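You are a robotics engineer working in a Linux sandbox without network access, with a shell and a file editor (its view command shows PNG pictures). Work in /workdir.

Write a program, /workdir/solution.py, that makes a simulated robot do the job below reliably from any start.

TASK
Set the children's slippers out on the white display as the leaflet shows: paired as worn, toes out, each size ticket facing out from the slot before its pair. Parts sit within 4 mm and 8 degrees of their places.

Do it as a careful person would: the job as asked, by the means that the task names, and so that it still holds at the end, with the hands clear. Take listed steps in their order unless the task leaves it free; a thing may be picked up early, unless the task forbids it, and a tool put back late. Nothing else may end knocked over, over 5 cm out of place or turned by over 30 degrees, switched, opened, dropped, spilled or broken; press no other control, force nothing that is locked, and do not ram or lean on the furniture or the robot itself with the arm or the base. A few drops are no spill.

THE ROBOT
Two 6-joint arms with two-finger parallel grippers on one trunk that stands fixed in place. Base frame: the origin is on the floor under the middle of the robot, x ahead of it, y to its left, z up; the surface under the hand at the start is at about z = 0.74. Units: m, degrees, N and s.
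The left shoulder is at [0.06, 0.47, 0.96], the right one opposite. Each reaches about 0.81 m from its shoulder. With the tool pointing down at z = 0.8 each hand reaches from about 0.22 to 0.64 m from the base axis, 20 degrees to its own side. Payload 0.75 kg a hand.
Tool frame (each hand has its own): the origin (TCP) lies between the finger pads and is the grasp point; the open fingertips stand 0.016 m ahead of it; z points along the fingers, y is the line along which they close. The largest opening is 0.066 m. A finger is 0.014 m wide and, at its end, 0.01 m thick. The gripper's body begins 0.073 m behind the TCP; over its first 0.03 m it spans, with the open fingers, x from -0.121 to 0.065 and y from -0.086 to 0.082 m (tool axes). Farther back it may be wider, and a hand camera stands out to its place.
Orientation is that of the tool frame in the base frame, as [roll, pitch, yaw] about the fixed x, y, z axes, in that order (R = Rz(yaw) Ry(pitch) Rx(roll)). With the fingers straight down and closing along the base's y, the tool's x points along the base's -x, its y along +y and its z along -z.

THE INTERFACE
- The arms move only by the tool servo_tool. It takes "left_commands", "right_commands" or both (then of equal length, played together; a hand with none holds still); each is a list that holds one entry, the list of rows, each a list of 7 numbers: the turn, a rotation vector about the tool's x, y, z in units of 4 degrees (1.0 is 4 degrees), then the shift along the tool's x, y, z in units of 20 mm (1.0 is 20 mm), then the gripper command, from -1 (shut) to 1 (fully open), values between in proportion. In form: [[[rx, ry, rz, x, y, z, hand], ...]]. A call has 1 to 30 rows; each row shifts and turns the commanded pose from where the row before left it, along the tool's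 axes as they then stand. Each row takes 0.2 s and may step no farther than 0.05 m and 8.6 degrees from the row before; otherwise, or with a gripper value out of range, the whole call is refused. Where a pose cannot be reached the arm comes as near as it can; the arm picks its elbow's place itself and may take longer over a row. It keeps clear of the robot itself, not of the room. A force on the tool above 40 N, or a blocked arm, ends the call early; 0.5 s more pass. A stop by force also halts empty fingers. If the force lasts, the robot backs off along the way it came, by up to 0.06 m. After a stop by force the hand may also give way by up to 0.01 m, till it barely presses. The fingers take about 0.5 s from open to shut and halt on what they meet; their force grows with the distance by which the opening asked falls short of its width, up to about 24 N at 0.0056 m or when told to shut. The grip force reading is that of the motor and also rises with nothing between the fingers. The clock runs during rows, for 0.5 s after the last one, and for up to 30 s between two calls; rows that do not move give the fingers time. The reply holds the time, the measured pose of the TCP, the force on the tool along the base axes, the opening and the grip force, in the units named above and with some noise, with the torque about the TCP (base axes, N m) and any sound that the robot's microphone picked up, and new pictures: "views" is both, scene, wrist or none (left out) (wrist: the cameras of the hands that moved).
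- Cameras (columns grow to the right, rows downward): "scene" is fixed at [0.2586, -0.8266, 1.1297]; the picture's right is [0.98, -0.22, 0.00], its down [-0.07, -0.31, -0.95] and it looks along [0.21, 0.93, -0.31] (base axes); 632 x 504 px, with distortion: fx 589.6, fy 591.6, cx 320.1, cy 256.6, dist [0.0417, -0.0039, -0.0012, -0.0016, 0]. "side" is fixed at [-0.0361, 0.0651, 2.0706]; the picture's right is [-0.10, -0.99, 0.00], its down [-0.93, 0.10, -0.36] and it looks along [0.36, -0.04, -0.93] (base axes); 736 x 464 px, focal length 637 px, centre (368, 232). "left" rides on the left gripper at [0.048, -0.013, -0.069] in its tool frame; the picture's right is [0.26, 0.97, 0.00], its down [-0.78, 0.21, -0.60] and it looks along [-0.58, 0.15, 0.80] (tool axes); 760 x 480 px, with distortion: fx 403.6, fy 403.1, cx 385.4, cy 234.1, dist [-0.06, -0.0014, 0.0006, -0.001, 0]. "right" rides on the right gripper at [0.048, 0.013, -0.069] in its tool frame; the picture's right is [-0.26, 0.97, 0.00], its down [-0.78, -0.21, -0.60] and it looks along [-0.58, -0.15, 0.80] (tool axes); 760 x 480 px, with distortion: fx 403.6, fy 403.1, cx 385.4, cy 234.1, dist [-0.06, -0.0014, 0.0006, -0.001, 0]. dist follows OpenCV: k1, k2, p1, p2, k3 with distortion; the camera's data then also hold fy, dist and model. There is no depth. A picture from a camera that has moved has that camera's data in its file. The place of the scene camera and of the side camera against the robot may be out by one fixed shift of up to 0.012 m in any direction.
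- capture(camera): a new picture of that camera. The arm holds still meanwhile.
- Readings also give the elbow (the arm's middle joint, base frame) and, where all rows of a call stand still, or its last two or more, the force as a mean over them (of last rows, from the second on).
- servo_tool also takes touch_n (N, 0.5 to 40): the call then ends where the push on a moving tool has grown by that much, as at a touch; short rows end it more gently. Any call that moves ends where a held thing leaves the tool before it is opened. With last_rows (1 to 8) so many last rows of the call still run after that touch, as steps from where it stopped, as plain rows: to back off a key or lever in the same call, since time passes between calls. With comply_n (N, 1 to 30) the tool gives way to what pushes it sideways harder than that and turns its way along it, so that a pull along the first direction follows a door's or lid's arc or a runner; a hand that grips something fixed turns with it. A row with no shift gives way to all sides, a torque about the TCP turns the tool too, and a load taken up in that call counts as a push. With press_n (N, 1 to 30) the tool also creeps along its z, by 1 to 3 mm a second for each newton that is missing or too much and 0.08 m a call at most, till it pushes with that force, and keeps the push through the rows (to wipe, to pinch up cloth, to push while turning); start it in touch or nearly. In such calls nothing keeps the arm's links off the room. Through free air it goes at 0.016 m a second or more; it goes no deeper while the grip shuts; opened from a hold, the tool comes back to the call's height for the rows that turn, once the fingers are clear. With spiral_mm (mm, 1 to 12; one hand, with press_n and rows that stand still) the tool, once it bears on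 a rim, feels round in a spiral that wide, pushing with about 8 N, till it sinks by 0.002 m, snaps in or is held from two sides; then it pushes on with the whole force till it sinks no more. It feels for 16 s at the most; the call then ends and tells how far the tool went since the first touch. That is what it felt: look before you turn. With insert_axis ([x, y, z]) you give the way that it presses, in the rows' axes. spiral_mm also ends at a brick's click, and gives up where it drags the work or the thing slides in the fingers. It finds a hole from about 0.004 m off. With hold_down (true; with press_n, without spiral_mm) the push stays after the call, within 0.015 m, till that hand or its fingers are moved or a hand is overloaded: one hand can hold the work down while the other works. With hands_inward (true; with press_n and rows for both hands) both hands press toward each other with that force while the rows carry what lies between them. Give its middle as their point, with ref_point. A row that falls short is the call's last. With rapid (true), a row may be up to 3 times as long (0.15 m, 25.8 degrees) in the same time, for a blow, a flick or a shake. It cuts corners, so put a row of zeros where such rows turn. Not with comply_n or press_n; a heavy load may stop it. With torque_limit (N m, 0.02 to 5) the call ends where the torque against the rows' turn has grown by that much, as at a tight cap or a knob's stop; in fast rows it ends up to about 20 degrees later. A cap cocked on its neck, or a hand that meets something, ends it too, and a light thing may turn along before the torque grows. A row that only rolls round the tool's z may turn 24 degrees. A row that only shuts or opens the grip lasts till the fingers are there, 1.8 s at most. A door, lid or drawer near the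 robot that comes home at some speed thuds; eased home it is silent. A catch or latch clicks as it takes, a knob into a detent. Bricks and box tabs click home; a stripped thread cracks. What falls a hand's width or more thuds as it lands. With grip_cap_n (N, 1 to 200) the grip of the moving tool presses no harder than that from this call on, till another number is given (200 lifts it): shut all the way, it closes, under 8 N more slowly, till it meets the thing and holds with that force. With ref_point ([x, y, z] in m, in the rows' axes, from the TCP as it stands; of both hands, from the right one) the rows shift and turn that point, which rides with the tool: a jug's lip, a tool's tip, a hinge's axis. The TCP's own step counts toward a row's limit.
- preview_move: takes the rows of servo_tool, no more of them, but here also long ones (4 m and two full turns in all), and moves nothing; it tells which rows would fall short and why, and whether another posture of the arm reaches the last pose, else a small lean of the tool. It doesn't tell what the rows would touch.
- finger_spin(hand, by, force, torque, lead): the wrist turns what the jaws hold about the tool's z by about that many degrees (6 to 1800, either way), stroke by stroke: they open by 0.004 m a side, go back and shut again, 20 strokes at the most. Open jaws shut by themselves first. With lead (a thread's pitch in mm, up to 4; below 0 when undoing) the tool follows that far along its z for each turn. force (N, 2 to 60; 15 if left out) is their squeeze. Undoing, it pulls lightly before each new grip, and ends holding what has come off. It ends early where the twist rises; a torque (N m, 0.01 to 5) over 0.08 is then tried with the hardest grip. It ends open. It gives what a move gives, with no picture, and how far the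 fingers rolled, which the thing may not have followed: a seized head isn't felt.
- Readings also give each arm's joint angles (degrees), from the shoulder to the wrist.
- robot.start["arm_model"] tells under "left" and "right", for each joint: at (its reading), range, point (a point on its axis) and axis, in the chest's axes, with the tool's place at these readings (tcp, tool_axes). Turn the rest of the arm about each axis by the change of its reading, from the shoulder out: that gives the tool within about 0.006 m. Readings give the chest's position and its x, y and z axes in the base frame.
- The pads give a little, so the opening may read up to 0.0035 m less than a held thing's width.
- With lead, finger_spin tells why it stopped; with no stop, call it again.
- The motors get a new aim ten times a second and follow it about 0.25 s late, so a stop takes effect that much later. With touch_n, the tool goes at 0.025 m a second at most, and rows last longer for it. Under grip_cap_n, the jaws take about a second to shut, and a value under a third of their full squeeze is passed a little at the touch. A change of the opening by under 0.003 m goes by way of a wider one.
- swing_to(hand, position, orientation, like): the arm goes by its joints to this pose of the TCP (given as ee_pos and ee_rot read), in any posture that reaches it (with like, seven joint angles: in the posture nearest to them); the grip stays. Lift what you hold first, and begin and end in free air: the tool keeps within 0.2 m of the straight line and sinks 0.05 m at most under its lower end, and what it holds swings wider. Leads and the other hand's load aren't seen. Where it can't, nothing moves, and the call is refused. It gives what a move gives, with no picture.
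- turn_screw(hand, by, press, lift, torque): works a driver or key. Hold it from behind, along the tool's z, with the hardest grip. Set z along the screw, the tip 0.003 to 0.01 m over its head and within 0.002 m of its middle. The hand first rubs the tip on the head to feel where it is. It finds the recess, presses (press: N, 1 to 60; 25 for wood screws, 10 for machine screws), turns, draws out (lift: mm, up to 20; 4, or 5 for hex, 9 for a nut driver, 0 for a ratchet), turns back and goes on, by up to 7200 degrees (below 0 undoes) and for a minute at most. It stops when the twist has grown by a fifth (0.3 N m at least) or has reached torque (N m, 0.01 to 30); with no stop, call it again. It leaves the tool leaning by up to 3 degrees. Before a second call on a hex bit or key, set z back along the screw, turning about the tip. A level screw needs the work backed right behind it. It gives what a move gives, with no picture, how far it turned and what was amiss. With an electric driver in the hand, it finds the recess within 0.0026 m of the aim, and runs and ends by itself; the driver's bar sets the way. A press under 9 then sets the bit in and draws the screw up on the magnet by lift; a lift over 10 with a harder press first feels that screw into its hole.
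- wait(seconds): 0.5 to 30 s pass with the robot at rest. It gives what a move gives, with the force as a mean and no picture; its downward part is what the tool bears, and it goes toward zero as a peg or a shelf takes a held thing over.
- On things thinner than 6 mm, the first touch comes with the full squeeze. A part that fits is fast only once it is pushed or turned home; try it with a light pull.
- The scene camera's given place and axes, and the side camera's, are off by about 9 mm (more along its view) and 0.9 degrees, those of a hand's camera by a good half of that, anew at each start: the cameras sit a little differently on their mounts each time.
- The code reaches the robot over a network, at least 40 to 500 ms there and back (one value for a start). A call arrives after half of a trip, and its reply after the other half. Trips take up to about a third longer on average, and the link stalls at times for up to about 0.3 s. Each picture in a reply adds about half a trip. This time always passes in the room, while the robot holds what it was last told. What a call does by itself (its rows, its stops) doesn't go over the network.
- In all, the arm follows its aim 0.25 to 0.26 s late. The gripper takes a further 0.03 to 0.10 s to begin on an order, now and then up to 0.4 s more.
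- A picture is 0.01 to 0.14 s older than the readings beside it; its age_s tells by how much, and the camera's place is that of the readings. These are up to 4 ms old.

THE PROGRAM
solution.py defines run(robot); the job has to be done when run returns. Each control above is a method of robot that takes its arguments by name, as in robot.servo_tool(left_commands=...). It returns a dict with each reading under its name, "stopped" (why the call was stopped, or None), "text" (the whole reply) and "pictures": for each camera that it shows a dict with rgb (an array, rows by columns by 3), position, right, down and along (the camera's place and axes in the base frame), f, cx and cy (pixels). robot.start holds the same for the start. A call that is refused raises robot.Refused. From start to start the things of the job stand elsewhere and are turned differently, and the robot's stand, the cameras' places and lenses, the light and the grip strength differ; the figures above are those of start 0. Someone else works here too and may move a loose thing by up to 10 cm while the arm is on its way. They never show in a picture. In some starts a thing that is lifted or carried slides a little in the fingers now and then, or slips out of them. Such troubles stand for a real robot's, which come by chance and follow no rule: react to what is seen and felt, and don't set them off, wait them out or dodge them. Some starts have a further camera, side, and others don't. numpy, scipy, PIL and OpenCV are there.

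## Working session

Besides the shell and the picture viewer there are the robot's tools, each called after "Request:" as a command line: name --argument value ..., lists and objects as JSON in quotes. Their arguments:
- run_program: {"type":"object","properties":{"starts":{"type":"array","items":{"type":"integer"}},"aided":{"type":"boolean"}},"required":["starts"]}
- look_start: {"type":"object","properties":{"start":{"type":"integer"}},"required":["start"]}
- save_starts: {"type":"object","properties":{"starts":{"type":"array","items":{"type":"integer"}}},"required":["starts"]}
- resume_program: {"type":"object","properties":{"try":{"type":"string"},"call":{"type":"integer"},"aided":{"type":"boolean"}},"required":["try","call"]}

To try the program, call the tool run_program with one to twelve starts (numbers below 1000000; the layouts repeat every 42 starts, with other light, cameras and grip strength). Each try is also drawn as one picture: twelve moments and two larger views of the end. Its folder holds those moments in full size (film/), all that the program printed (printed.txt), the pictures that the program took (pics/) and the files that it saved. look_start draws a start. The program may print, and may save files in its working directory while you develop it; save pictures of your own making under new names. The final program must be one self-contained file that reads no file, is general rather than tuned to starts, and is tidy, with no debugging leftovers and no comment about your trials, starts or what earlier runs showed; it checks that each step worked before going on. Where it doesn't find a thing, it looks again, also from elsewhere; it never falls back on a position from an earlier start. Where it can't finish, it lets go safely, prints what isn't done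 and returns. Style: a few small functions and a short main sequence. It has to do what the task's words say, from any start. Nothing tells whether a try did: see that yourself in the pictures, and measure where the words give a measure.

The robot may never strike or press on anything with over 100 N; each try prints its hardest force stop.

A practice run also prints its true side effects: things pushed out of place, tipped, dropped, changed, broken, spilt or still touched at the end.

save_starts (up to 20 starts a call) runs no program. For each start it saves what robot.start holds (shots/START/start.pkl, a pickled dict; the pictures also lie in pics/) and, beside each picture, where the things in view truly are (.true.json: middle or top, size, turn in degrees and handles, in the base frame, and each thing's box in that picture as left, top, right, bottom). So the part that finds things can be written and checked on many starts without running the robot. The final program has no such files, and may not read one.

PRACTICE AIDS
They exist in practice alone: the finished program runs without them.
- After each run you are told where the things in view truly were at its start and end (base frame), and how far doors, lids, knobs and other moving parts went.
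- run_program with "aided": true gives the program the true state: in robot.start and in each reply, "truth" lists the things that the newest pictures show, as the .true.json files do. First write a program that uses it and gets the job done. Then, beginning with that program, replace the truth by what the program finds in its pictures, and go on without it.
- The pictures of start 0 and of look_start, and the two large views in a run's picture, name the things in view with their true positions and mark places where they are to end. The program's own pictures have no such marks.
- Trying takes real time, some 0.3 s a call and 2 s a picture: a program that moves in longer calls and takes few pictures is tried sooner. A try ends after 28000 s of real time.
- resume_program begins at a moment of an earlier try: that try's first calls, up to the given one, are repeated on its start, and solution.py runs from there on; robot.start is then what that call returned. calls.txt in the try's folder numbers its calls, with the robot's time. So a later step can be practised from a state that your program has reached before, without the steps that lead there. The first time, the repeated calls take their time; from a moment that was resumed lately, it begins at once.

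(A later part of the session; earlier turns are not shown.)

```bash
cd /workdir; cat src/g_scene.py
```

```text
# ---------------------------------------------------------------- finding things

SEEN, TICKET_SEEN = 0.6, 0.77  # the least support for a thing that counts as found
AT_REST = 0.1  # the support granted to a ticket's pose for being a likely one
DAYLIGHT = 0.7  # how much brighter a ticket shows when it lies flat
MARGINS = np.array([2.0, 2.6, 3.0, 3.4]) * MM
PAD = pose([0.004, 0, 0.015])  # where the fingertips hold a ticket, in the tool frame
SLIP = np.r_[0.02, 0.01, 0.02, 20 * DEG, 180 * DEG, 20 * DEG]  # how unlikely each shift and turn is there
JOLT = np.r_[0.007, 0.007, 0.005, np.full(3, 10 * DEG)]


class Scene:
    """Where things are. Slippers go by (kind, foot), tickets by (kind, "ticket")."""

    def __init__(self):
        self.display = self.tray = self.holder = None
        self.things, self.lost = {}, {}  # the poses of the things found, and the last ones of the others
        self.patterns = {}  # what each slipper's upper looked like when it was first found
        self.checked = set()  # the things seen from close by since they were last moved
        self.tries, self.searches = Counter(), Counter()  # times set on its place; times sought in vain

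    def relief(self, without=(), tray=True):
        clouds = [apply(frame, SKINS[key]) for key, frame in self.things.items() if key not in without]
        fixtures = [(self.display, DISPLAY_TOP), (self.tray, NEIGHBOURS), (self.holder, HOLDER_TOP)] + [(self.tray, TRAY_TOP)] * tray
        return Relief(clouds + [apply(frame, points) for frame, points in fixtures if frame is not None])

    def lose(self, key):
        if key in self.things:
            self.lost[key] = self.things.pop(key)
        self.checked.discard(key)

    def disturb(self, frame):
        """Notes that the things round a pose may have been touched."""
        self.checked = {key for key in self.checked if norm(offset(frame, self.things[key])[:3]) > 0.1}

    def standing(self, place, yaw):
        """The pose of a thing that stands there: on the deck, in the tray or on the table."""
        x, y, _ = apply(inv(self.display), place)
        if 0 < x < 0.185 and abs(y) < 0.317:
            base, level = self.display, DECK_Z
        else:
            inside = np.all(np.abs(apply(inv(self.tray), place)[:2]) < TRAY_INSIDE)
            base, level = self.tray, TRAY_FLOOR * inside
        return base @ pose([*apply(inv(base), place)[:2], level], turn(2, yaw - heading(base)))

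    def goal(self, key):
        kind, part = key
        if part == "ticket":
            return self.display @ pose([SLOT_X, BAYS[kind] * MM, SLOT_FLOOR])
        return self.display @ pose([0.0925, (BAYS[kind] + 37.5 * FEET[part]) * MM, DECK_Z],
                                   turn(2, np.pi + FEET[part] * KINDS[kind].skew * DEG))

    def slots(self):
        return [self.holder @ slot for slot in HOLDER_SLOTS] + [self.goal(key) for key in TICKETS]

    def in_place(self, key):
        """Whether a thing is on its place; a slipper's margin grows with each try, a ticket may rock in its slot."""
        if key not in self.things:
            return False
        error = offset(self.goal(key), self.things[key])
        if key in TICKETS:
            return norm(error[:3]) < 3 * MM and bool(np.all(np.abs(error[3:]) < np.array([4, 9, 6]) * DEG))
        return norm(error[:3]) < MARGINS[min(self.tries[key], len(MARGINS) - 1)] and norm(error[3:]) < 5 * DEG


def name(key):
    return f"{key[0]} ticket" if key in TICKETS else f"{key[1]} {key[0]} slipper"


def nearest(views, place, count):
    """The views that show a place best: steep and from close by."""
    showing = [view for view in views if view.sample(place[None, None])[1].all()]
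    return sorted(showing, key=lambda view: norm((view.eye - place) * [2, 2, 1]))[:count]


def best_fits(shape, starts, views, reaches, relief, spread, count=1):
    return sorted((fit(shape, start, views, reaches, relief, spread) for start in starts), key=lambda found: -found.support)[:count]


def seek(shape, starts, views, relief, spread=STANDING, rounds=0):
    """The best fit from many rough poses; each round tries again round the best so far."""
    chance, scale = np.random.default_rng(0), 0.45 if shape is TICKET else 1
    coarse, fine = scale * np.array([12, 6]), scale * np.array([8, 5, 3, 2])
    best = best_fits(shape, starts, views[:2], coarse, relief, spread, 3)
    best = best_fits(shape, [found.frame for found in best], views, fine, relief, spread, 3)
    for _ in range(rounds):
        starts = [moved(found.frame, chance.normal(size=6) * np.minimum(scale * JOLT, spread)) for found in best for _ in range(4)]
        best = sorted(best + best_fits(shape, starts, views, fine, relief, spread, 3), key=lambda found: -found.support)[:3]
    return best[0]


def ticket_near(frame, views, relief):
    """The best fit of a ticket that may have slid and tipped a little from this pose."""
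    starts = [frame @ pose([x, 0, z + 0.029], turn(1, tip)) @ pose([0, 0, -0.029])
              for x, z, tip in grid((-0.005, 0, 0.005), (-0.005, 0, 0.005), (-0.16, 0, 0.16))]
    return seek(TICKET, starts, views, relief, LOOSE, 3)


def ticket_in_hand(view, held, relief):
    """The best fit of a ticket that may have slid a little in the fingers, and swung about them by much."""
    pad, expected = view.tool @ PAD, view.tool @ held

    def rating(found):
        return found.support - np.sum((offset(np.eye(4), inv(pad) @ found.frame @ inv(expected) @ pad) / SLIP) ** 2)

    best = [Fit(expected, 0)]
    for shifts, swings, reaches, count in (((-4, 0, 4), range(-63, 64, 7), (4, 2.5, 1.5), 5),
                                           ([0], (-4, 0, 4), (3, 2, 1.3, 0.9), 2), ((-1.5, 0, 1.5), (-3, 0, 3), (2, 1.3, 0.9), 1)):
        starts = [pad @ pose([x * MM, 0, z * MM], turn(1, swing * DEG)) @ inv(pad) @ found.frame
                  for found in best for x, z, swing in grid(shifts, shifts, swings)]
        best = sorted((fit(TICKET, start, [view], reaches, relief, LOOSE) for start in starts), key=rating)[-count:]
    return best[0]


def colour_at(views, points):
    samples = [shade[seen] for shade, seen in (view.sample(points[None]) for view in views)]
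    return np.median(np.vstack(samples), axis=0) if sum(map(len, samples)) > 8 else None


def colour_gap(colour, other, lit=0):
    """How unlike two log colours are; the hue counts for more than the light, which may be stronger by lit."""
    light = np.mean(colour - other, axis=-1, keepdims=True)
    return np.abs(light - np.clip(light, 0, lit))[..., 0] + 2.5 * norm(colour - other - light, axis=-1)


def has_colour(views, points, kind, colours, lit=0):
    colour = colour_at(views, points)
    gaps = {} if colour is None else {other: colour_gap(colour - lit, colours[other]) for other in colours}
    return bool(gaps) and min(gaps, key=gaps.get) == kind and gaps[kind] < 0.6


def shows_print(views, frame):
    """Whether the size is printed where it would be on a ticket in this pose; None if no view can tell."""
    samples = [view.sample(apply(frame, TICKET_SIZE)) for view in views if unit(apply(inv(frame), view.eye))[0] < -0.2]
    contrasts = [np.median(np.abs(shade[3:] - shade[:-3]).mean(2)) for shade, seen in samples if seen.all()]
    return bool(max(contrasts) > 0.04) if contrasts else None


def resting_poses(scene, frame):
    """The poses near this one in which a ticket is seated in a slot or lies flat."""
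    middle = frame @ TICKET_MIDDLE
    poses = [slot for slot in scene.slots() if norm(offset(slot @ TICKET_MIDDLE, middle)[:3]) < 0.016]
    if abs(middle[2, 0]) > 0.93:
        floor = scene.standing(middle[:3, 3], np.arctan2(middle[1, 2], middle[0, 2]))
        poses.append(floor @ pose([0, 0, 0.0015], turn(1, np.pi / 2) @ turn(2, np.pi * (middle[2, 0] > 0))) @ inv(TICKET_MIDDLE))
    return poses


def read_ticket(scene, key, found, views, last):
    """A ticket's fit, or one at rest that does nearly as well, turned to agree with its print or else its last pose."""
    ranks = {True: 2, None: 1, False: 0}
    starts = resting_poses(scene, found.frame) + resting_poses(scene, last)
    for at_rest in best_fits(TICKET, starts, views, (2.5, 1.5, 1.1, 0.9), scene.relief([key]), RESTING):
        if at_rest.support > found.support - 0.16:
            found = Fit(at_rest.frame, max(found.support, at_rest.support + AT_REST))
    return found._replace(frame=max((found.frame @ flip for flip in TICKET_FLIPS),
                                    key=lambda frame: (ranks[shows_print(views, frame)], -norm(offset(last, frame)[3:]))))


def is_there(key, found, views, least):
    """Whether a fit shows this thing: by its outline and its colour, and by a ticket's print."""
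    if found.support < least:
        return False
    if key in SLIPPERS:
        return has_colour(views, apply(found.frame, SLIPPERS[key].points[22:34, 3:11].reshape(-1, 3)), key[0], SLIPPER_COLOURS)
    return (has_colour(views, apply(found.frame, TICKET_GROUND), key[0], TICKET_COLOURS, DAYLIGHT * abs(found.frame[2, 0]))
            and shows_print(views, found.frame) is not False)


def find_fixture(views, picture, pattern, edges, yaws):
    seed = search(picture, pattern, yaws * DEG)
    starts = [seed @ pose(shift * MM) for shift in grid((-10, 0, 10), (-5, 5), [0])]
    found, = best_fits(edges, starts, views, (8, 5, 3), None, STANDING * [1, 1, 3, 1, 1, 1])
    return fit(edges, found.frame, views, (3, 2, 1.5), None, STANDING * [1, 1, 3, 2, 2, 1])


def discs(scene, views, foot):
    """Places where the coloured mark of this foot shows, save in the slippers that are known."""
    places = []
    for view in views:
        red, green, blue = np.moveaxis(view.shade, 2, 0)
        mask = green - np.maximum(red, blue) > 0.13 if foot == "right" else 2 * np.minimum(red - green, 1) - np.abs(green - blue) > 0.85
        mask = cv2.morphologyEx(mask.astype(np.uint8) & view.free, cv2.MORPH_CLOSE, np.ones((7, 7)))
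        _, _, boxes, middles = cv2.connectedComponentsWithStats(mask)
        for (_, _, width, height, area), ray in zip(boxes[1:], view.rays(middles)[1:]):
            place = view.on_level(ray[None], 0.77)[0]
            place = view.on_level(ray[None], scene.standing(place, 0)[2, 3] + DISC[2])[0]
            pixel = norm(place - view.eye) / view.lens[0, 0] / MM
            if area * pixel ** 2 > 45 and max(width, height) * pixel < 34 and ray[2] < -0.7 and place[0] < scene.display[0, 3] + 0.19:
                places.append((area * pixel ** 2, place))
    known, kept = [apply(frame, DISC) for key, frame in scene.things.items() if key in SLIPPERS], []
    for _, place in sorted(places, key=lambda entry: -entry[0]):
        if all(norm(place - other) > 0.027 for other in known + kept):
            kept.append(place)
    return kept


def pattern(key, frame, views):
    """The fine markings that the views show on the upper of a slipper in this pose, scaled to a norm of one."""
    total = 0
    for shade, seen in (view.sample(apply(frame, VAMPS[key])) for view in views):
        layers = np.dstack([shade, np.ones_like(seen)]) * seen[..., None]
        fine, coarse = (cv2.GaussianBlur(layers, (0, 0), blur) for blur in (0.8, 4))
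        total = total + (fine[..., :3] / (fine[..., 3:] + 1e-3) - coarse[..., :3] / (coarse[..., 3:] + 1e-3)) * seen[..., None]
    return unit(total.ravel())


def match_pattern(scene, key, views):
    """The pose, near its last one, in which a slipper shows its known markings best."""
    def likeness(frame):
        return scene.patterns[key] @ pattern(key, frame, views)

    middle = pose([0.022, 0, 0])
    best = max((scene.things[key] @ pose(shift * MM) for shift in 2.5 * grid(range(-5, 6), range(-4, 5), [0])), key=likeness)
    for step in (1.5, 1.5, 1.5, 1, 1, 0.6, 0.6, 0.3):
        best = max((best @ middle @ pose([x * MM, y * MM, 0], turn(2, 2 * yaw * DEG)) @ inv(middle)
                    for x, y, yaw in step * grid(*[(-1, 0, 1)] * 3)), key=likeness)
    return Fit(best, likeness(best))


def track(scene, key, views):
    """Corrects the place of a thing from new views, and tells whether it was there."""
    frame, relief = scene.things[key], scene.relief([key])
    if key in TICKETS:
        found, least = read_ticket(scene, key, ticket_near(frame, views, relief), views, frame), TICKET_SEEN
    elif (marked := match_pattern(scene, key, views)).support > SEEN:
        found, least = fit(SLIPPERS[key], marked.frame, views, (2.5, 1.5), relief), 0.4
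    else:
        found, least = fit(SLIPPERS[key], frame, views, (7, 4, 2.5, 1.5), relief), SEEN
    there = is_there(key, found, views, least)
    if there:
        scene.things[key] = found.frame
    return there


def track_tray(scene, views):
    """Follows the light tray, which creeps when it is touched."""
    starts = [scene.tray @ pose([x * MM, 0, 0]) for x in (0, -5, 5, -10, 10, 15)]
    spread, relief = STANDING * [0.2, 0.1, 0.1, 0.1, 0.1, 0.02], scene.relief(tray=False)
    found, = best_fits(TRAY_EDGES, starts, views, (3, 2, 1.5), relief, spread)
    if found.support > 0.5:
        scene.tray = found.frame


def track_holder(scene, views, guesses=()):
    """Follows the holder, which is dragged when a ticket is drawn, and moves the tickets in it along."""
    starts = [*guesses, *(scene.holder @ pose([x, 0, 0]) for x in (-0.01, 0, 0.01))]
    found = seek(HOLDER_EDGES, starts, nearest(views, starts[0][:3, 3], 4), scene.relief())
    if found.support > SEEN:
        for key in TICKETS:
            inside = inv(scene.holder) @ scene.things.get(key, np.eye(4))
            if any(norm(offset(slot, inside)[:3]) < 0.008 for slot in HOLDER_SLOTS):
                scene.things[key] = found.frame @ inside
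        scene.holder = found.frame


def accept(scene, views, fits):
    """Enters the best of these fits that show their things and lie clear of the others."""
    for found, key in sorted(fits, key=lambda entry: -entry[0].support):
        free = all(norm(offset(found.frame, other)[:3]) > 0.03 for other in scene.things.values())
        near = nearest(views, found.frame[:3, 3] + 0.03 * UP, 5)
        if key not in scene.things and free and is_there(key, found, near, TICKET_SEEN if key in TICKETS else SEEN):
            scene.things[key] = found.frame
            if key in SLIPPERS:
                scene.patterns.setdefault(key, pattern(key, found.frame, near))


def find_slippers(scene, views):
    """Seeks the missing slippers by their marks, standing flat."""
    relief = scene.relief()
    for foot in FEET:
        missing, fits = [(kind, foot) for kind in KINDS if (kind, foot) not in scene.things], []
        for disc in discs(scene, views, foot) if missing else []:
            starts = [scene.standing(disc - turn(2, yaw) @ DISC, yaw) for yaw in np.arange(0, 360, 15) * DEG]
            fits += [(seek(SLIPPERS[key], starts, nearest(views, disc, 5), relief), key) for key in missing]
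        accept(scene, views, fits)


def patch_of_colour(scene, views, colour, half):
    """Where, apart from the known things, a patch of this colour and half size in mm shows best."""
    cells = grid(MAP_X, MAP_Y, [0])
    known = Relief([apply(frame, SKINS[key]) for key, frame in scene.things.items()])
    free = (known.wide[known.cells(cells)] <= TABLE_Z + MM) & (cells[:, 0] < scene.display[0, 3] + 0.19)
    likeness = np.exp(-(colour_gap(mosaic(views, 0.78), colour) / 0.35) ** 2) * free.reshape(len(MAP_X), -1)
    return search(np.dstack([likeness] * 3), framed((0, 0), half, 20, (1, 0, 0)), np.arange(0, 180, 10) * DEG)


def find_stray_slipper(scene, views, key):
    """Seeks one slipper of a pair by its colour, however it lies."""
    patch = patch_of_colour(scene, views, SLIPPER_COLOURS[key[0]], (KINDS[key[0]].length / 2, 30))
    views, relief = nearest(views, patch[:3, 3] + 0.04 * UP, 5), scene.relief()
    flat = [scene.standing(apply(patch, [x, y, 0]), heading(patch) + yaw)
            for x, y, yaw in grid((-0.012, 0, 0.012), (-0.008, 0.008), (0, np.pi))]
    tilted = [start @ pose([0, 0, 0.035], turn(0, roll) @ turn(1, pitch)) @ pose([0, 0, -0.02])
              for start in flat for roll, pitch in grid((-0.45, 0, 0.45), (-0.25, 0, 0.25))]
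    level, loose = seek(SLIPPERS[key], flat, views, relief, STANDING, 2), seek(SLIPPERS[key], tilted, views, relief, LOOSE, 4)
    accept(scene, views, [(level if level.support > loose.support - 0.05 else loose, key)])


def find_tickets(scene, views):
    """Seeks the missing tickets in the holder's slots."""
    for start in (scene.holder @ slot for slot in HOLDER_SLOTS):
        near = nearest([view for view in views if apply(inv(start), view.eye)[0] < -0.04], start[:3, 3] + 0.035 * UP, 4)
        found = fit(TICKET, start, near, (4, 2.5, 1.5), scene.relief())
        accept(scene, near, [(Fit(found.frame, found.support + AT_REST), key) for key in TICKETS])


def ticket_likeness(view, kind):
    gap = colour_gap(view.shade, np.float32(TICKET_COLOURS[kind]), DAYLIGHT)
    return cv2.GaussianBlur(np.exp(-(gap / 0.25) ** 2), (0, 0), 1.5) * view.free


def mean_likeness(views, maps, points):
    """The mean over the views that show them, for rows of points that lie close together."""
    total = count = 0
    for view, likeness in zip(views, maps):
        pixels = view.project(points)
        total = total + cv2.remap(likeness, pixels, None, cv2.INTER_LINEAR)
        count = count + cv2.remap(view.free, pixels, None, cv2.INTER_NEAREST)
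    return total / (count + 0.5)


def ticket_guesses(scene, views, kind, count=12000):
    """Rough poses whose outline has the ticket's colour inside and not outside, bred from random ones."""
    chance, relief, maps = np.random.default_rng(0), scene.relief(), [ticket_likeness(view, kind) for view in views]
    spots = grid(MAP_X, MAP_Y, [0])
    spots[:, 2] = relief.tight[relief.cells(spots)]
    odds = mean_likeness(views, maps, spots.reshape(len(MAP_X), -1, 3) + 0.005 * UP).ravel() ** 2
    odds = odds * np.where(spots[:, 2] > TABLE_Z + 0.04, 0.05, 1) * (spots[:, 0] < scene.display[0, 3] + 0.25) + 1e-9
    middles = chance.choice(spots, count, p=odds / odds.sum()) + chance.normal(size=(count, 3)) * [0.008, 0.008, 0]
    angles = chance.uniform(-np.pi, np.pi, (count, 3)) * [1, 0.5, 0]
    angles[::2, 1], angles[::3, 2] = np.pi / 2, np.pi / 2
    turns = Rotation.from_euler("ZYX", angles)
    middles[:, 2] += 0.002 + chance.uniform(0, 0.025, count) * np.cos(angles[:, 1])
    for jolt in (1, 0.7, 0.5, 0.35, 0.25, 0):
        points = middles[:, None] + np.vstack([TICKET_PLAIN, TICKET_BESIDE]) @ turns.as_matrix().transpose(0, 2, 1)
        scores = mean_likeness(views, maps, points) @ np.repeat([1, -1], [len(TICKET_PLAIN), len(TICKET_BESIDE)])
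        order = np.argsort(-scores)
        best = order[np.sort(np.unique(np.round(middles[order, :2] / 0.015), axis=0, return_index=True)[1])[:12]]
        if jolt:
            parents, steps = np.repeat(best, 300), chance.normal(size=(3600, 6)) * jolt * JOLT * (np.arange(3600) % 300 > 0)[:, None]
            middles, turns = middles[parents] + steps[:, :3], Rotation.from_rotvec(steps[:, 3:]) * turns[parents]
    return [pose(middles[i], turns[i].as_matrix()) @ inv(TICKET_MIDDLE) for i in best[:5]]


def find_stray_ticket(scene, views, key):
    """Seeks a ticket by its colour, however it lies, and askew in its slot."""
    fits = []
    for guess in ticket_guesses(scene, views, key[0]) + [scene.goal(key), scene.lost.get(key, scene.holder)]:
        near = nearest(views, (guess @ TICKET_MIDDLE)[:3, 3], 5)
        starts = [guess @ TICKET_MIDDLE @ pose(axes=turn(2, half) @ turn(0, quarter)) @ inv(TICKET_MIDDLE)
                  for half, quarter in grid((0, np.pi), (0, np.pi / 2))]
        fits.append((read_ticket(scene, key, seek(TICKET, starts, near, scene.relief(), LOOSE, 2), near, guess), key))
    accept(scene, views, fits)


def find_display(scene, arms, shots):
    views = [develop(shot) for shot in shots]
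    found = find_fixture(views, mosaic(views, 0.77), DISPLAY_PATTERN, DISPLAY_EDGES, np.arange(-9, 10, 1.5))
    if found.support < 0.7:
        raise Trouble("the display was not found")
    scene.display = found.frame
    deck = apply(scene.display, grid(np.arange(20, 170, 10), np.arange(-300, 300, 10), [DECK_Z / MM]) * MM)
    for arm in arms:
        arm.white += colour_at([view for view, shot in zip(views, shots) if shot.arm is arm], deck)


def find_tray(scene, views):
    found = find_fixture(views, mosaic(views, 0.755), TRAY_PATTERN, TRAY_EDGES, np.arange(-30, 31, 1.5))
    if found.support < SEEN:
        raise Trouble("the tray was not found")
    scene.tray = found.frame


def find_holder(views):
    return find_fixture(views, mosaic(views, 0.755), HOLDER_PATTERN, HOLDER_EDGES, np.arange(-90, 90, 6)).frame


def find_things(scene, views):
    """Follows the known things that these views show well, and seeks the others."""
    for key, frame in list(scene.things.items()):
        near = nearest(views, frame[:3, 3] + 0.03 * UP, 5)
        if key in SLIPPERS and len(near) >= 3 and not track(scene, key, near):
            scene.lose(key)
    find_slippers(scene, views)
    for kind, foot in SLIPPERS:
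        if [(kind, other) in scene.things for other in FEET].count(True) == 1 and (kind, foot) not in scene.things:
            find_stray_slipper(scene, views, (kind, foot))
    if not all(key in scene.things for key in TICKETS):
        track_holder(scene, views)
        track_holder(scene, views, [find_holder(views)])
        find_tickets(scene, views)
    for key in TICKETS:
        if key not in scene.things:
            find_stray_ticket(scene, views, key)
```

```bash
cd /workdir; cat src/h_plan.py src/i_moves.py src/k_main.py
```

```text
# ---------------------------------------------------------------- planning

Hold = namedtuple("Hold", "frame width cost firm")  # frame: of the tool, in that of the thing
Leg = namedtuple("Leg", "arm hold place")
GRAZING = 40  # the cost of a grip whose fingers brush another thing
# Where the fingertips take a right slipper (x, y, z), the height about which they lean, and its width there; mm.
WAISTS = {"pink": (0, -0.6, 15, 12, 55), "purple": (0, -1.0, 21, 20, 58),
          "black": (-3, -1.3, 25, 22, 59), "grey": (-10, -0.9, 29, 25, 59)}
TIP = pose([-0.002, 0, -FINGERTIP])
LENS = np.array([0.048, 0, -0.069])
LEANING = 8 * DEG


def slipper_holds(kind, foot):
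    """Grips across the waist: from the toe's side or the heel's, pitched that way and leaning aside."""
    x, y, z, pivot, width = np.array(WAISTS[kind]) * MM
    holds = []
    for end, pitch, lean in grid((1, -1), (0, 12, 24, 34, 42, 50, 56), np.arange(-36, 37, 6)):
        if end == 1 or (pitch <= 24 and abs(lean) <= 18):
            slanted = turn(2, np.pi * (end == 1)) @ turn(1, -pitch * DEG) @ POINTING_DOWN
            frame = (pose([x + 0.004 * (pitch > 30), FEET[foot] * y, pivot], turn(0, lean * DEG))
                     @ pose([0, 0, z - pivot + 0.004 * (abs(lean) / 36) ** 2], slanted) @ TIP)
            holds.append(Hold(frame, width, (pitch / 35) ** 2 + (lean / 16) ** 2 + 0.2 * (end < 0), True))
    return holds


def firm_holds():
    """Grips on a ticket's two side edges, from the front."""
    return [Hold(pose([0, 0, 0.033], turn(1, -pitch * DEG) @ POINTING_DOWN) @ pose([-0.005, 0, -0.014]),
                 0.0495, ((pitch - 25) / 20) ** 2, True) for pitch in np.arange(0, 60, 5)]


def tip_holds():
    """Grips on two opposite edges of a ticket by the very fingertips, from all round; best if the camera sees its face."""
    holds = []
    for crosswise, pitch, roll, along in grid((0, 1), np.arange(-180, 180, 15) * DEG, (0, np.pi), (-1, 0, 1)):
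        axes = turn(1, -pitch) @ POINTING_DOWN @ turn(2, roll)
        corners = np.array([[-0.002, 0, FINGERTIP], [0.006, 0, FINGERTIP]]) @ axes.T
        deepest = corners[np.argmax(corners[:, 0] * np.sin(pitch))]
        frame = TICKET_MIDDLE @ pose(axes=turn(0, crosswise * np.pi / 2)) @ pose(0.012 * along * UP - deepest, axes)
        edge_on = abs(unit(apply(inv(TICKET_MIDDLE) @ frame, LENS))[0]) < 0.45
        holds.append(Hold(frame, 0.0495 - 0.008 * crosswise, 7 + 2 * abs(along) + crosswise + 5 * edge_on, False))
    return holds


def grip_cost(arm, fixtures, relief, tool, hands):
    """What speaks against a tool pose: a stretched arm or wrist, and things in the way of the gripper, opened wider and wider."""
    if tool[2, 2] > -0.35 or not arm.reaches(tool) or not arm.reaches(backed(tool)):
        return np.inf
    way = [backed(tool, gap) for gap in (0, 0.015, 0.035)]
    if any(fixtures.clearance(step, hands[0]) < MM for step in way):
        return np.inf
    cost = (max(arm.inverse(tool)[1] / DEG - 58, 0) / 6) ** 2 + (max(21 - arm.inverse(backed(tool))[4] / DEG, 0) / 3) ** 2
    for points, price in zip(hands, (GRAZING, 6, 2)):
        clearance = min(relief.clearance(step, points) for step in way)
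        if clearance < MM:
            return cost + price * (1 - 12 * clearance)
    return cost


def is_free(relief, key, place):
    """Whether a thing can stand there, with a little room round it."""
    body = SKINS[key][::7]
    return relief.clearance(place, (body + 0.002 * unit(body)) * [1, 1, 0]) > -0.003


def slipper_stops(scene):
    in_tray = [scene.tray @ pose([0, y, TRAY_FLOOR], turn(2, yaw)) for y, yaw in grid(np.arange(-0.345, 0.35, 0.015), (0, np.pi))]
    return in_tray + [scene.display @ pose([0.08, y * MM, DECK_Z], turn(2, np.pi)) for y in BAYS.values()]


def leaning_stops(scene, places, quarters=(0,), sides=(0,)):
    """Poses in which a ticket leans on the inside of the tray's far wall: on some of its edges, face out or in."""
    foot = TRAY_INSIDE[0] - 0.0015 / np.cos(LEANING) - 0.0217 * np.tan(LEANING)
    return [scene.tray @ pose([foot, y, TRAY_FLOOR + 0.0015 * np.sin(LEANING)], turn(1, LEANING))
            @ pose((0.021 + 0.004 * (quarter % 2)) * UP, turn(0, quarter * np.pi / 2) @ turn(2, side * np.pi)) @ inv(TICKET_MIDDLE)
            for y, quarter, side in grid(places, quarters, sides)]


def lying_stops(scene):
    """Poses in which a ticket lies flat in the tray, face up or down."""
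    return [scene.tray @ pose([0, y, TRAY_FLOOR + 0.0015], turn(2, yaw * DEG) @ turn(1, pitch * DEG)) @ inv(TICKET_MIDDLE)
            for y, yaw, pitch in grid((-0.25, 0, 0.25), (0, 90, 180, 270), (90, -90))]


def cheapest(scene, arms, key, holds, stops):
    """The cost of the best way of a thing to its place, and its legs; at a stop between them it is gripped anew."""
    fixtures, relief = scene.relief(scene.things), scene.relief([key])
    grips = list(itertools.product(arms, holds))
    hands = {width: [gripper_points(min(width + 0.011, FULL_OPENING) + room) for room in (0, 0.004, 0.008)]
             for width in {hold.width for hold in holds}}

    def costs(place):
        return [hold.cost + 3 + grip_cost(arm, fixtures, relief, place @ hold.frame, hands[hold.width]) for arm, hold in grips]

    places = [scene.things[key], scene.goal(key)]
    table = np.array([costs(place) for place in places])
    table[1, [not hold.firm for _, hold in grips]] = np.inf
    if table.max(0).min() > 6 and np.isfinite(table.min(1)).all():
        places += stops
        table = np.vstack([table] + [costs(place) for place in places[2:]])
    legs = np.maximum(table[:, None], table[None]) + 0.1 * np.minimum(table[:, None], table[None])
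    totals, before = dijkstra(np.where(np.isfinite(legs.min(2)), legs.min(2), 0), indices=0, return_predecessors=True)
    route, node = [], 1
    while np.isfinite(totals[1]) and node:
        route.insert(0, Leg(*grips[legs[before[node], node].argmin()], places[node]))
        node = before[node]
    return totals[1], route


def plan(scene, arms, key):
    if key in SLIPPERS:
        relief = scene.relief([key])
        if not is_free(relief, key, scene.goal(key)):
            return np.inf, []
        return cheapest(scene, arms, key, slipper_holds(*key), [stop for stop in slipper_stops(scene) if is_free(relief, key, stop)])
    stops = leaning_stops(scene, np.arange(-0.24, 0.25, 0.02))
    upright = cheapest(scene, arms, key, firm_holds(), stops)
    if upright[0] < GRAZING:
        return upright
    stops += leaning_stops(scene, (-0.25, 0, 0.25), range(4), (0, 1)) + lying_stops(scene)
    return cheapest(scene, arms, key, firm_holds() + tip_holds(), stops)


# ---------------------------------------------------------------- moving things

SLOT_SEARCH = [(-0.6, 0), (-1.2, 0), (0, 0), (-0.6, -1), (-0.6, 1), (-1.8, 0), (0.6, 0)] * 2  # mm off the slot's middle


def inspect(scene, arms, key):
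    """Looks at a thing from close by and corrects its place."""
    frame, relief = scene.things[key], scene.relief()
    if key in TICKETS:
        views = [look_at(arms, relief, pose((frame @ TICKET_MIDDLE)[:3, 3] - 0.021 * UP), (-1, 0, rise), 0.17) for rise in (3, 1)]
        track_holder(scene, views)
    else:
        views = [look_at(arms, relief, frame)]
        views += [look_at(arms, relief, frame, unlike=views)] if scene.in_place(key) else []
    track_tray(scene, views)
    if not track(scene, key, views):
        scene.lose(key)
        raise Trouble(f"the {name(key)} is not where it was")
    scene.checked.add(key)


def way_off(scene, frame):
    """The direction in which a ticket comes free: up out of a slot, else away from what it may lean on."""
    if any(norm(offset(slot, frame)[:3]) < 0.006 for slot in scene.slots()):
        return UP
    return unit(UP + frame[:3, 0] * np.sign(frame[:3, 0] @ [-0.1, 0, 1]))


def take(scene, key, leg):
    """Closes the fingers on a thing."""
    arm, hold = leg.arm, leg.hold
    tool = scene.things[key] @ hold.frame
    arm.opening = min(hold.width + 0.011, FULL_OPENING)
    travel(arm, scene.relief(), backed(tool))
    scene.disturb(scene.things[key])
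    if not arm.approach(tool, way_out(tool), (32, 15), touch_n=TOUCH):
        raise Trouble(f"the fingers met something at the {name(key)}")
    arm.trim(tool[:3, 1:2].T if key in SLIPPERS else np.eye(3)[:2], 0.001)
    if not hold.firm:
        arm.follow(between(arm.goal, moved(arm.goal, -0.007 * way_out(tool)), 0.003), touch_n=9)
    width = arm.grip(0, grip_cap_n=20)
    arm.load, arm.held = key, inv(hold.frame @ pose(apply(inv(tool), arm.tool[:3, 3]) * [1, 0, 1]))
    if abs(width - hold.width) > 0.008:
        raise Trouble(f"the {name(key)} is not well in the fingers")
    if key in TICKETS:
        arm.slide(moved(arm.goal, 0.02 * way_off(scene, scene.things[key])))


def bring_over(scene, arm, place, height):
    """Carries the load to above a place, and gives the direction from which it is to come down."""
    tool = place @ inv(arm.held)
    over = raised(arm, tool, height)
    if over is None:
        raise Trouble(f"the {arm.side} arm does not reach over that place")
    travel(arm, scene.relief([arm.load]), over, [apply(arm.held, SKINS[arm.load][::7])])
    return unit(over[:3, 3] - tool[:3, 3])


def release(scene, arm, place):
    arm.grip(FULL_OPENING)
    scene.things[arm.load], arm.load = place, None
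    scene.disturb(place)
    arm.slide(backed(arm.goal))


def put_slipper(scene, arm, place):
    away = bring_over(scene, arm, place, 0.045)
    arm.approach(moved(place @ inv(arm.held), 0.006 * UP), away, (22, 8))
    arm.trim(np.eye(3)[:2], 0.001)
    arm.follow([moved(arm.goal, -(arm.tool @ arm.held - place)[2, 3] * UP)], touch_n=TOUCH)
    release(scene, arm, place)


def gauge_ticket(scene, arm):
    """Sees how the ticket sits in the fingers and where the tray stands, and gives the ticket's pose."""
    view = look(arm)
    found = ticket_in_hand(view, arm.held, scene.relief([arm.load]))
    if found.support < SEEN:
        raise Trouble(f"the {name(arm.load)} does not show in the fingers")
    arm.held = inv(view.tool) @ found.frame
    view.hide(apply(found.frame, SKINS[arm.load]))
    track_tray(scene, [view])
    return found.frame


def check_reach(arm, place):
    if not arm.reaches(place @ inv(arm.held)):
        raise Trouble(f"the {name(arm.load)} has turned too far in the fingers")


def over_tray(scene, frame, x):
    """A pose turned like this one and abreast of it, low over the tray."""
    y = np.clip(apply(inv(scene.tray), frame[:3, 3])[1], -0.33, 0.33)
    return pose(apply(scene.tray, [x, y, 0.06]), frame[:3, :3])


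def go_along_tray(scene, arm, place):
    """Carries a ticket low over the empty tray instead of over the slippers."""
    for end in (pose((arm.goal @ arm.held)[:3, 3], place[:3, :3]), place):
        if arm.reaches(over_tray(scene, end, 0.04) @ inv(arm.held)):
            bring_over(scene, arm, over_tray(scene, end, 0.04), 0)


def rest_ticket(scene, arm, place):
    in_tray = inv(scene.tray) @ place
    bring_over(scene, arm, moved(place, np.array([-0.005, 0, 0])), 0.045)
    gauge_ticket(scene, arm)
    place = scene.tray @ in_tray
    check_reach(arm, place)
    arm.approach(moved(place @ inv(arm.held), 0.004 * UP), unit(np.array([-0.2, 0, 1])), (22, 8))
    arm.trim(np.eye(3)[:1], 0.0007, arm.held[:3, 3])
    arm.follow([moved(arm.goal, -((arm.tool @ arm.held - place)[2, 3] + 0.001) * UP)], touch_n=TOUCH)
    release(scene, arm, place)


def slot_ticket(scene, arm, place):
    """Lowers the ticket into its slot; where it comes to bear on the rim, tries again a little aside."""
    mouth = moved(place, (SLOT_TOP - SLOT_FLOOR) * UP)
    bring_over(scene, arm, mouth, 0.035)
    gauge_ticket(scene, arm)
    for x, y in SLOT_SEARCH:
        check_reach(arm, place)
        arm.approach(mouth @ pose(np.array([x, y, 4]) * MM) @ inv(arm.held), UP, (18, 8))
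        arm.trim(np.eye(3)[:2], 0.0007, arm.held[:3, 3])
        arm.follow(between(arm.goal, moved(arm.goal, -0.015 * UP), 0.004), touch_n=9)
        foot = apply(inv(mouth), gauge_ticket(scene, arm)[:3, 3])
        if norm(foot[:2]) < 0.0045 and foot[2] < -0.003:
            arm.follow([moved(arm.goal, -(0.012 + foot[2]) * UP)], touch_n=TOUCH)
            return release(scene, arm, place)
    raise Trouble(f"the {name(arm.load)} does not go into its slot")


def carry(scene, key, leg):
    take(scene, key, leg)
    final = norm(offset(leg.place, scene.goal(key))) < 1e-6
    scene.tries[key] += final
    if key in TICKETS:
        go_along_tray(scene, leg.arm, leg.place)
    (put_slipper if key in SLIPPERS else slot_ticket if final else rest_ticket)(scene, leg.arm, leg.place)


def set_down(scene, arm):
    """Lowers what the fingers hold until it touches, a ticket if possible into the tray, and opens them."""
    if arm.load in TICKETS:
        with contextlib.suppress(Trouble):
            bring_over(scene, arm, over_tray(scene, arm.goal @ arm.held, 0), 0)
    points = np.vstack([apply(arm.held, SKINS[arm.load]), gripper_points(arm.read("grip_width"))])
    drop = max(scene.relief([arm.load]).clearance(arm.tool, points), 0)
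    arm.follow(between(arm.goal, moved(arm.goal, -drop * UP), 0.008), touch_n=TOUCH)
    arm.grip(arm.read("grip_width") + 0.009)


def let_go(scene, arm):
    """Sets down what the fingers still hold, and takes the hand clear."""
    if arm.load is not None:
        if arm.grip(0) > 0.02:
            set_down(scene, arm)
        scene.things[arm.load] = arm.tool @ arm.held
        scene.lose(arm.load)
        arm.load = None
    if scene.relief().clearance(arm.tool, gripper_points(arm.opening), wide=True) < 0.07:
        clear = backed(arm.goal) if arm.reaches(backed(arm.goal)) else raised(arm, arm.goal, 0.07)
        arm.follow(between(arm.goal, arm.goal if clear is None else clear, 0.012))


# ---------------------------------------------------------------- the job

STEPS = [[(kind, foot) for kind in pair for foot in FEET] for pair in (("pink", "purple"), ("black", "grey"))] + [TICKETS]
WORK_AREA = np.array([[0.32, -0.46, TABLE_Z], [0.66, 0.46, TABLE_Z]])


def get_bearings(scene, arms):
    """Calibrates the arms on a survey of the table, and finds what is on it."""
    for arm in arms:
        park(arm, Relief([CLUTTER]))
    shots = [shot for arm in arms for shot in survey(arm)]
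    if calibrate(arms, shots) > 0.003:
        raise Trouble("the pictures do not agree")
    find_display(scene, arms, shots)
    views = [develop(shot) for shot in shots]
    find_tray(scene, views)
    scene.holder = find_holder(views)
    find_things(scene, views)


def look_for(scene, arms, key):
    """Looks for a missing thing: round its last place, then farther out, then all over the table."""
    last, views = scene.lost.get(key, scene.holder if key in TICKETS else scene.tray)[:3, 3], []
    rings = [last + grid((-gap, gap), (-gap, gap), [0])[[0, 2, 3, 1]] for gap in (0.04, 0.11)]
    for spots in rings + [grid((0.38, 0.58), np.linspace(-0.4, 0.4, 6), [TABLE_Z])]:
        for i, spot in enumerate(spots):
            frame = pose(np.clip(spot, *WORK_AREA), turn(2, 0.8 * (i % 4) - 1.2))
            side, distance = ((-1, 0, 1.8), 0.22) if key in TICKETS else (UP, 0.27)
            views.append(look_at(arms, scene.relief(), frame, side, distance))
        find_things(scene, views)
        if key in scene.things:
            return
    raise Trouble(f"the {name(key)} was not found")


def choose(scene, arms, keys):
    """The thing to move next, with its legs: slippers from the display's middle outward, tickets from the front."""
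    plans = []
    for key in sorted(keys, key=lambda key: abs(scene.goal(key)[1, 3]) if key in SLIPPERS else scene.things[key][0, 3]):
        plans.append((*plan(scene, arms, key), key))
        if plans[-1][0] < GRAZING:
            break
    cost, legs, key = min(plans, key=lambda entry: entry[0])
    if not legs:
        raise Trouble(f"there is no way to bring the {name(key)} to its place")
    if cost >= GRAZING and scene.tries[key]:  # a small error is better borne than a neighbour pushed
        scene.tries[key] += len(MARGINS)
    return key, legs


def advance(scene, arms, keys):
    """Does the next thing that is needed to have these things in place: seeks, checks or moves one."""
    missing = [key for key in SHAPES if key not in scene.things and scene.searches[key] < 2]
    unchecked = [key for key in keys if scene.in_place(key) and key not in scene.checked]
    astray = [key for key in keys if key in scene.things and not scene.in_place(key)]
    if missing:
        scene.searches[missing[0]] += 1
        look_for(scene, arms, missing[0])
        scene.searches[missing[0]] = 0
    elif unchecked:
        inspect(scene, arms, unchecked[0])
    elif astray:
        key, legs = choose(scene, arms, astray)
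        before = scene.things[key]
        inspect(scene, [legs[0].arm], key)
        if not scene.in_place(key) and norm(offset(before, scene.things[key])[:3]) < 0.005:
            carry(scene, key, legs[0])
    return bool(missing or unchecked or astray)


def set_out(scene, arms, keys):
    """Works until these things have been seen in their places, or too much has gone wrong."""
    setbacks = 0
    for _ in range(70):
        try:
            if setbacks > 10 or not advance(scene, arms, keys):
                return
        except Trouble as trouble:
            print(f"Setback: {trouble}.")
            setbacks += 1
            for arm in arms:
                let_go(scene, arm)


def run(robot):
    arms, scene = [Arm(robot, side) for side in SIDES], Scene()
    arms[0].other, arms[1].other = arms[1], arms[0]
    try:
        get_bearings(scene, arms)
        for count in range(len(STEPS)):
            set_out(scene, arms, sum(STEPS[:count + 1], []))
        scene.checked.clear()
        set_out(scene, arms, list(SHAPES))
        for arm in arms:
            park(arm, scene.relief())
    except Trouble as trouble:
        print(f"Giving up: {trouble}.")
    undone = [name(key) for key in SHAPES if not scene.in_place(key)]
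    print("Not in place: " + ", ".join(undone) if undone else "All slippers and tickets are in place.")
```

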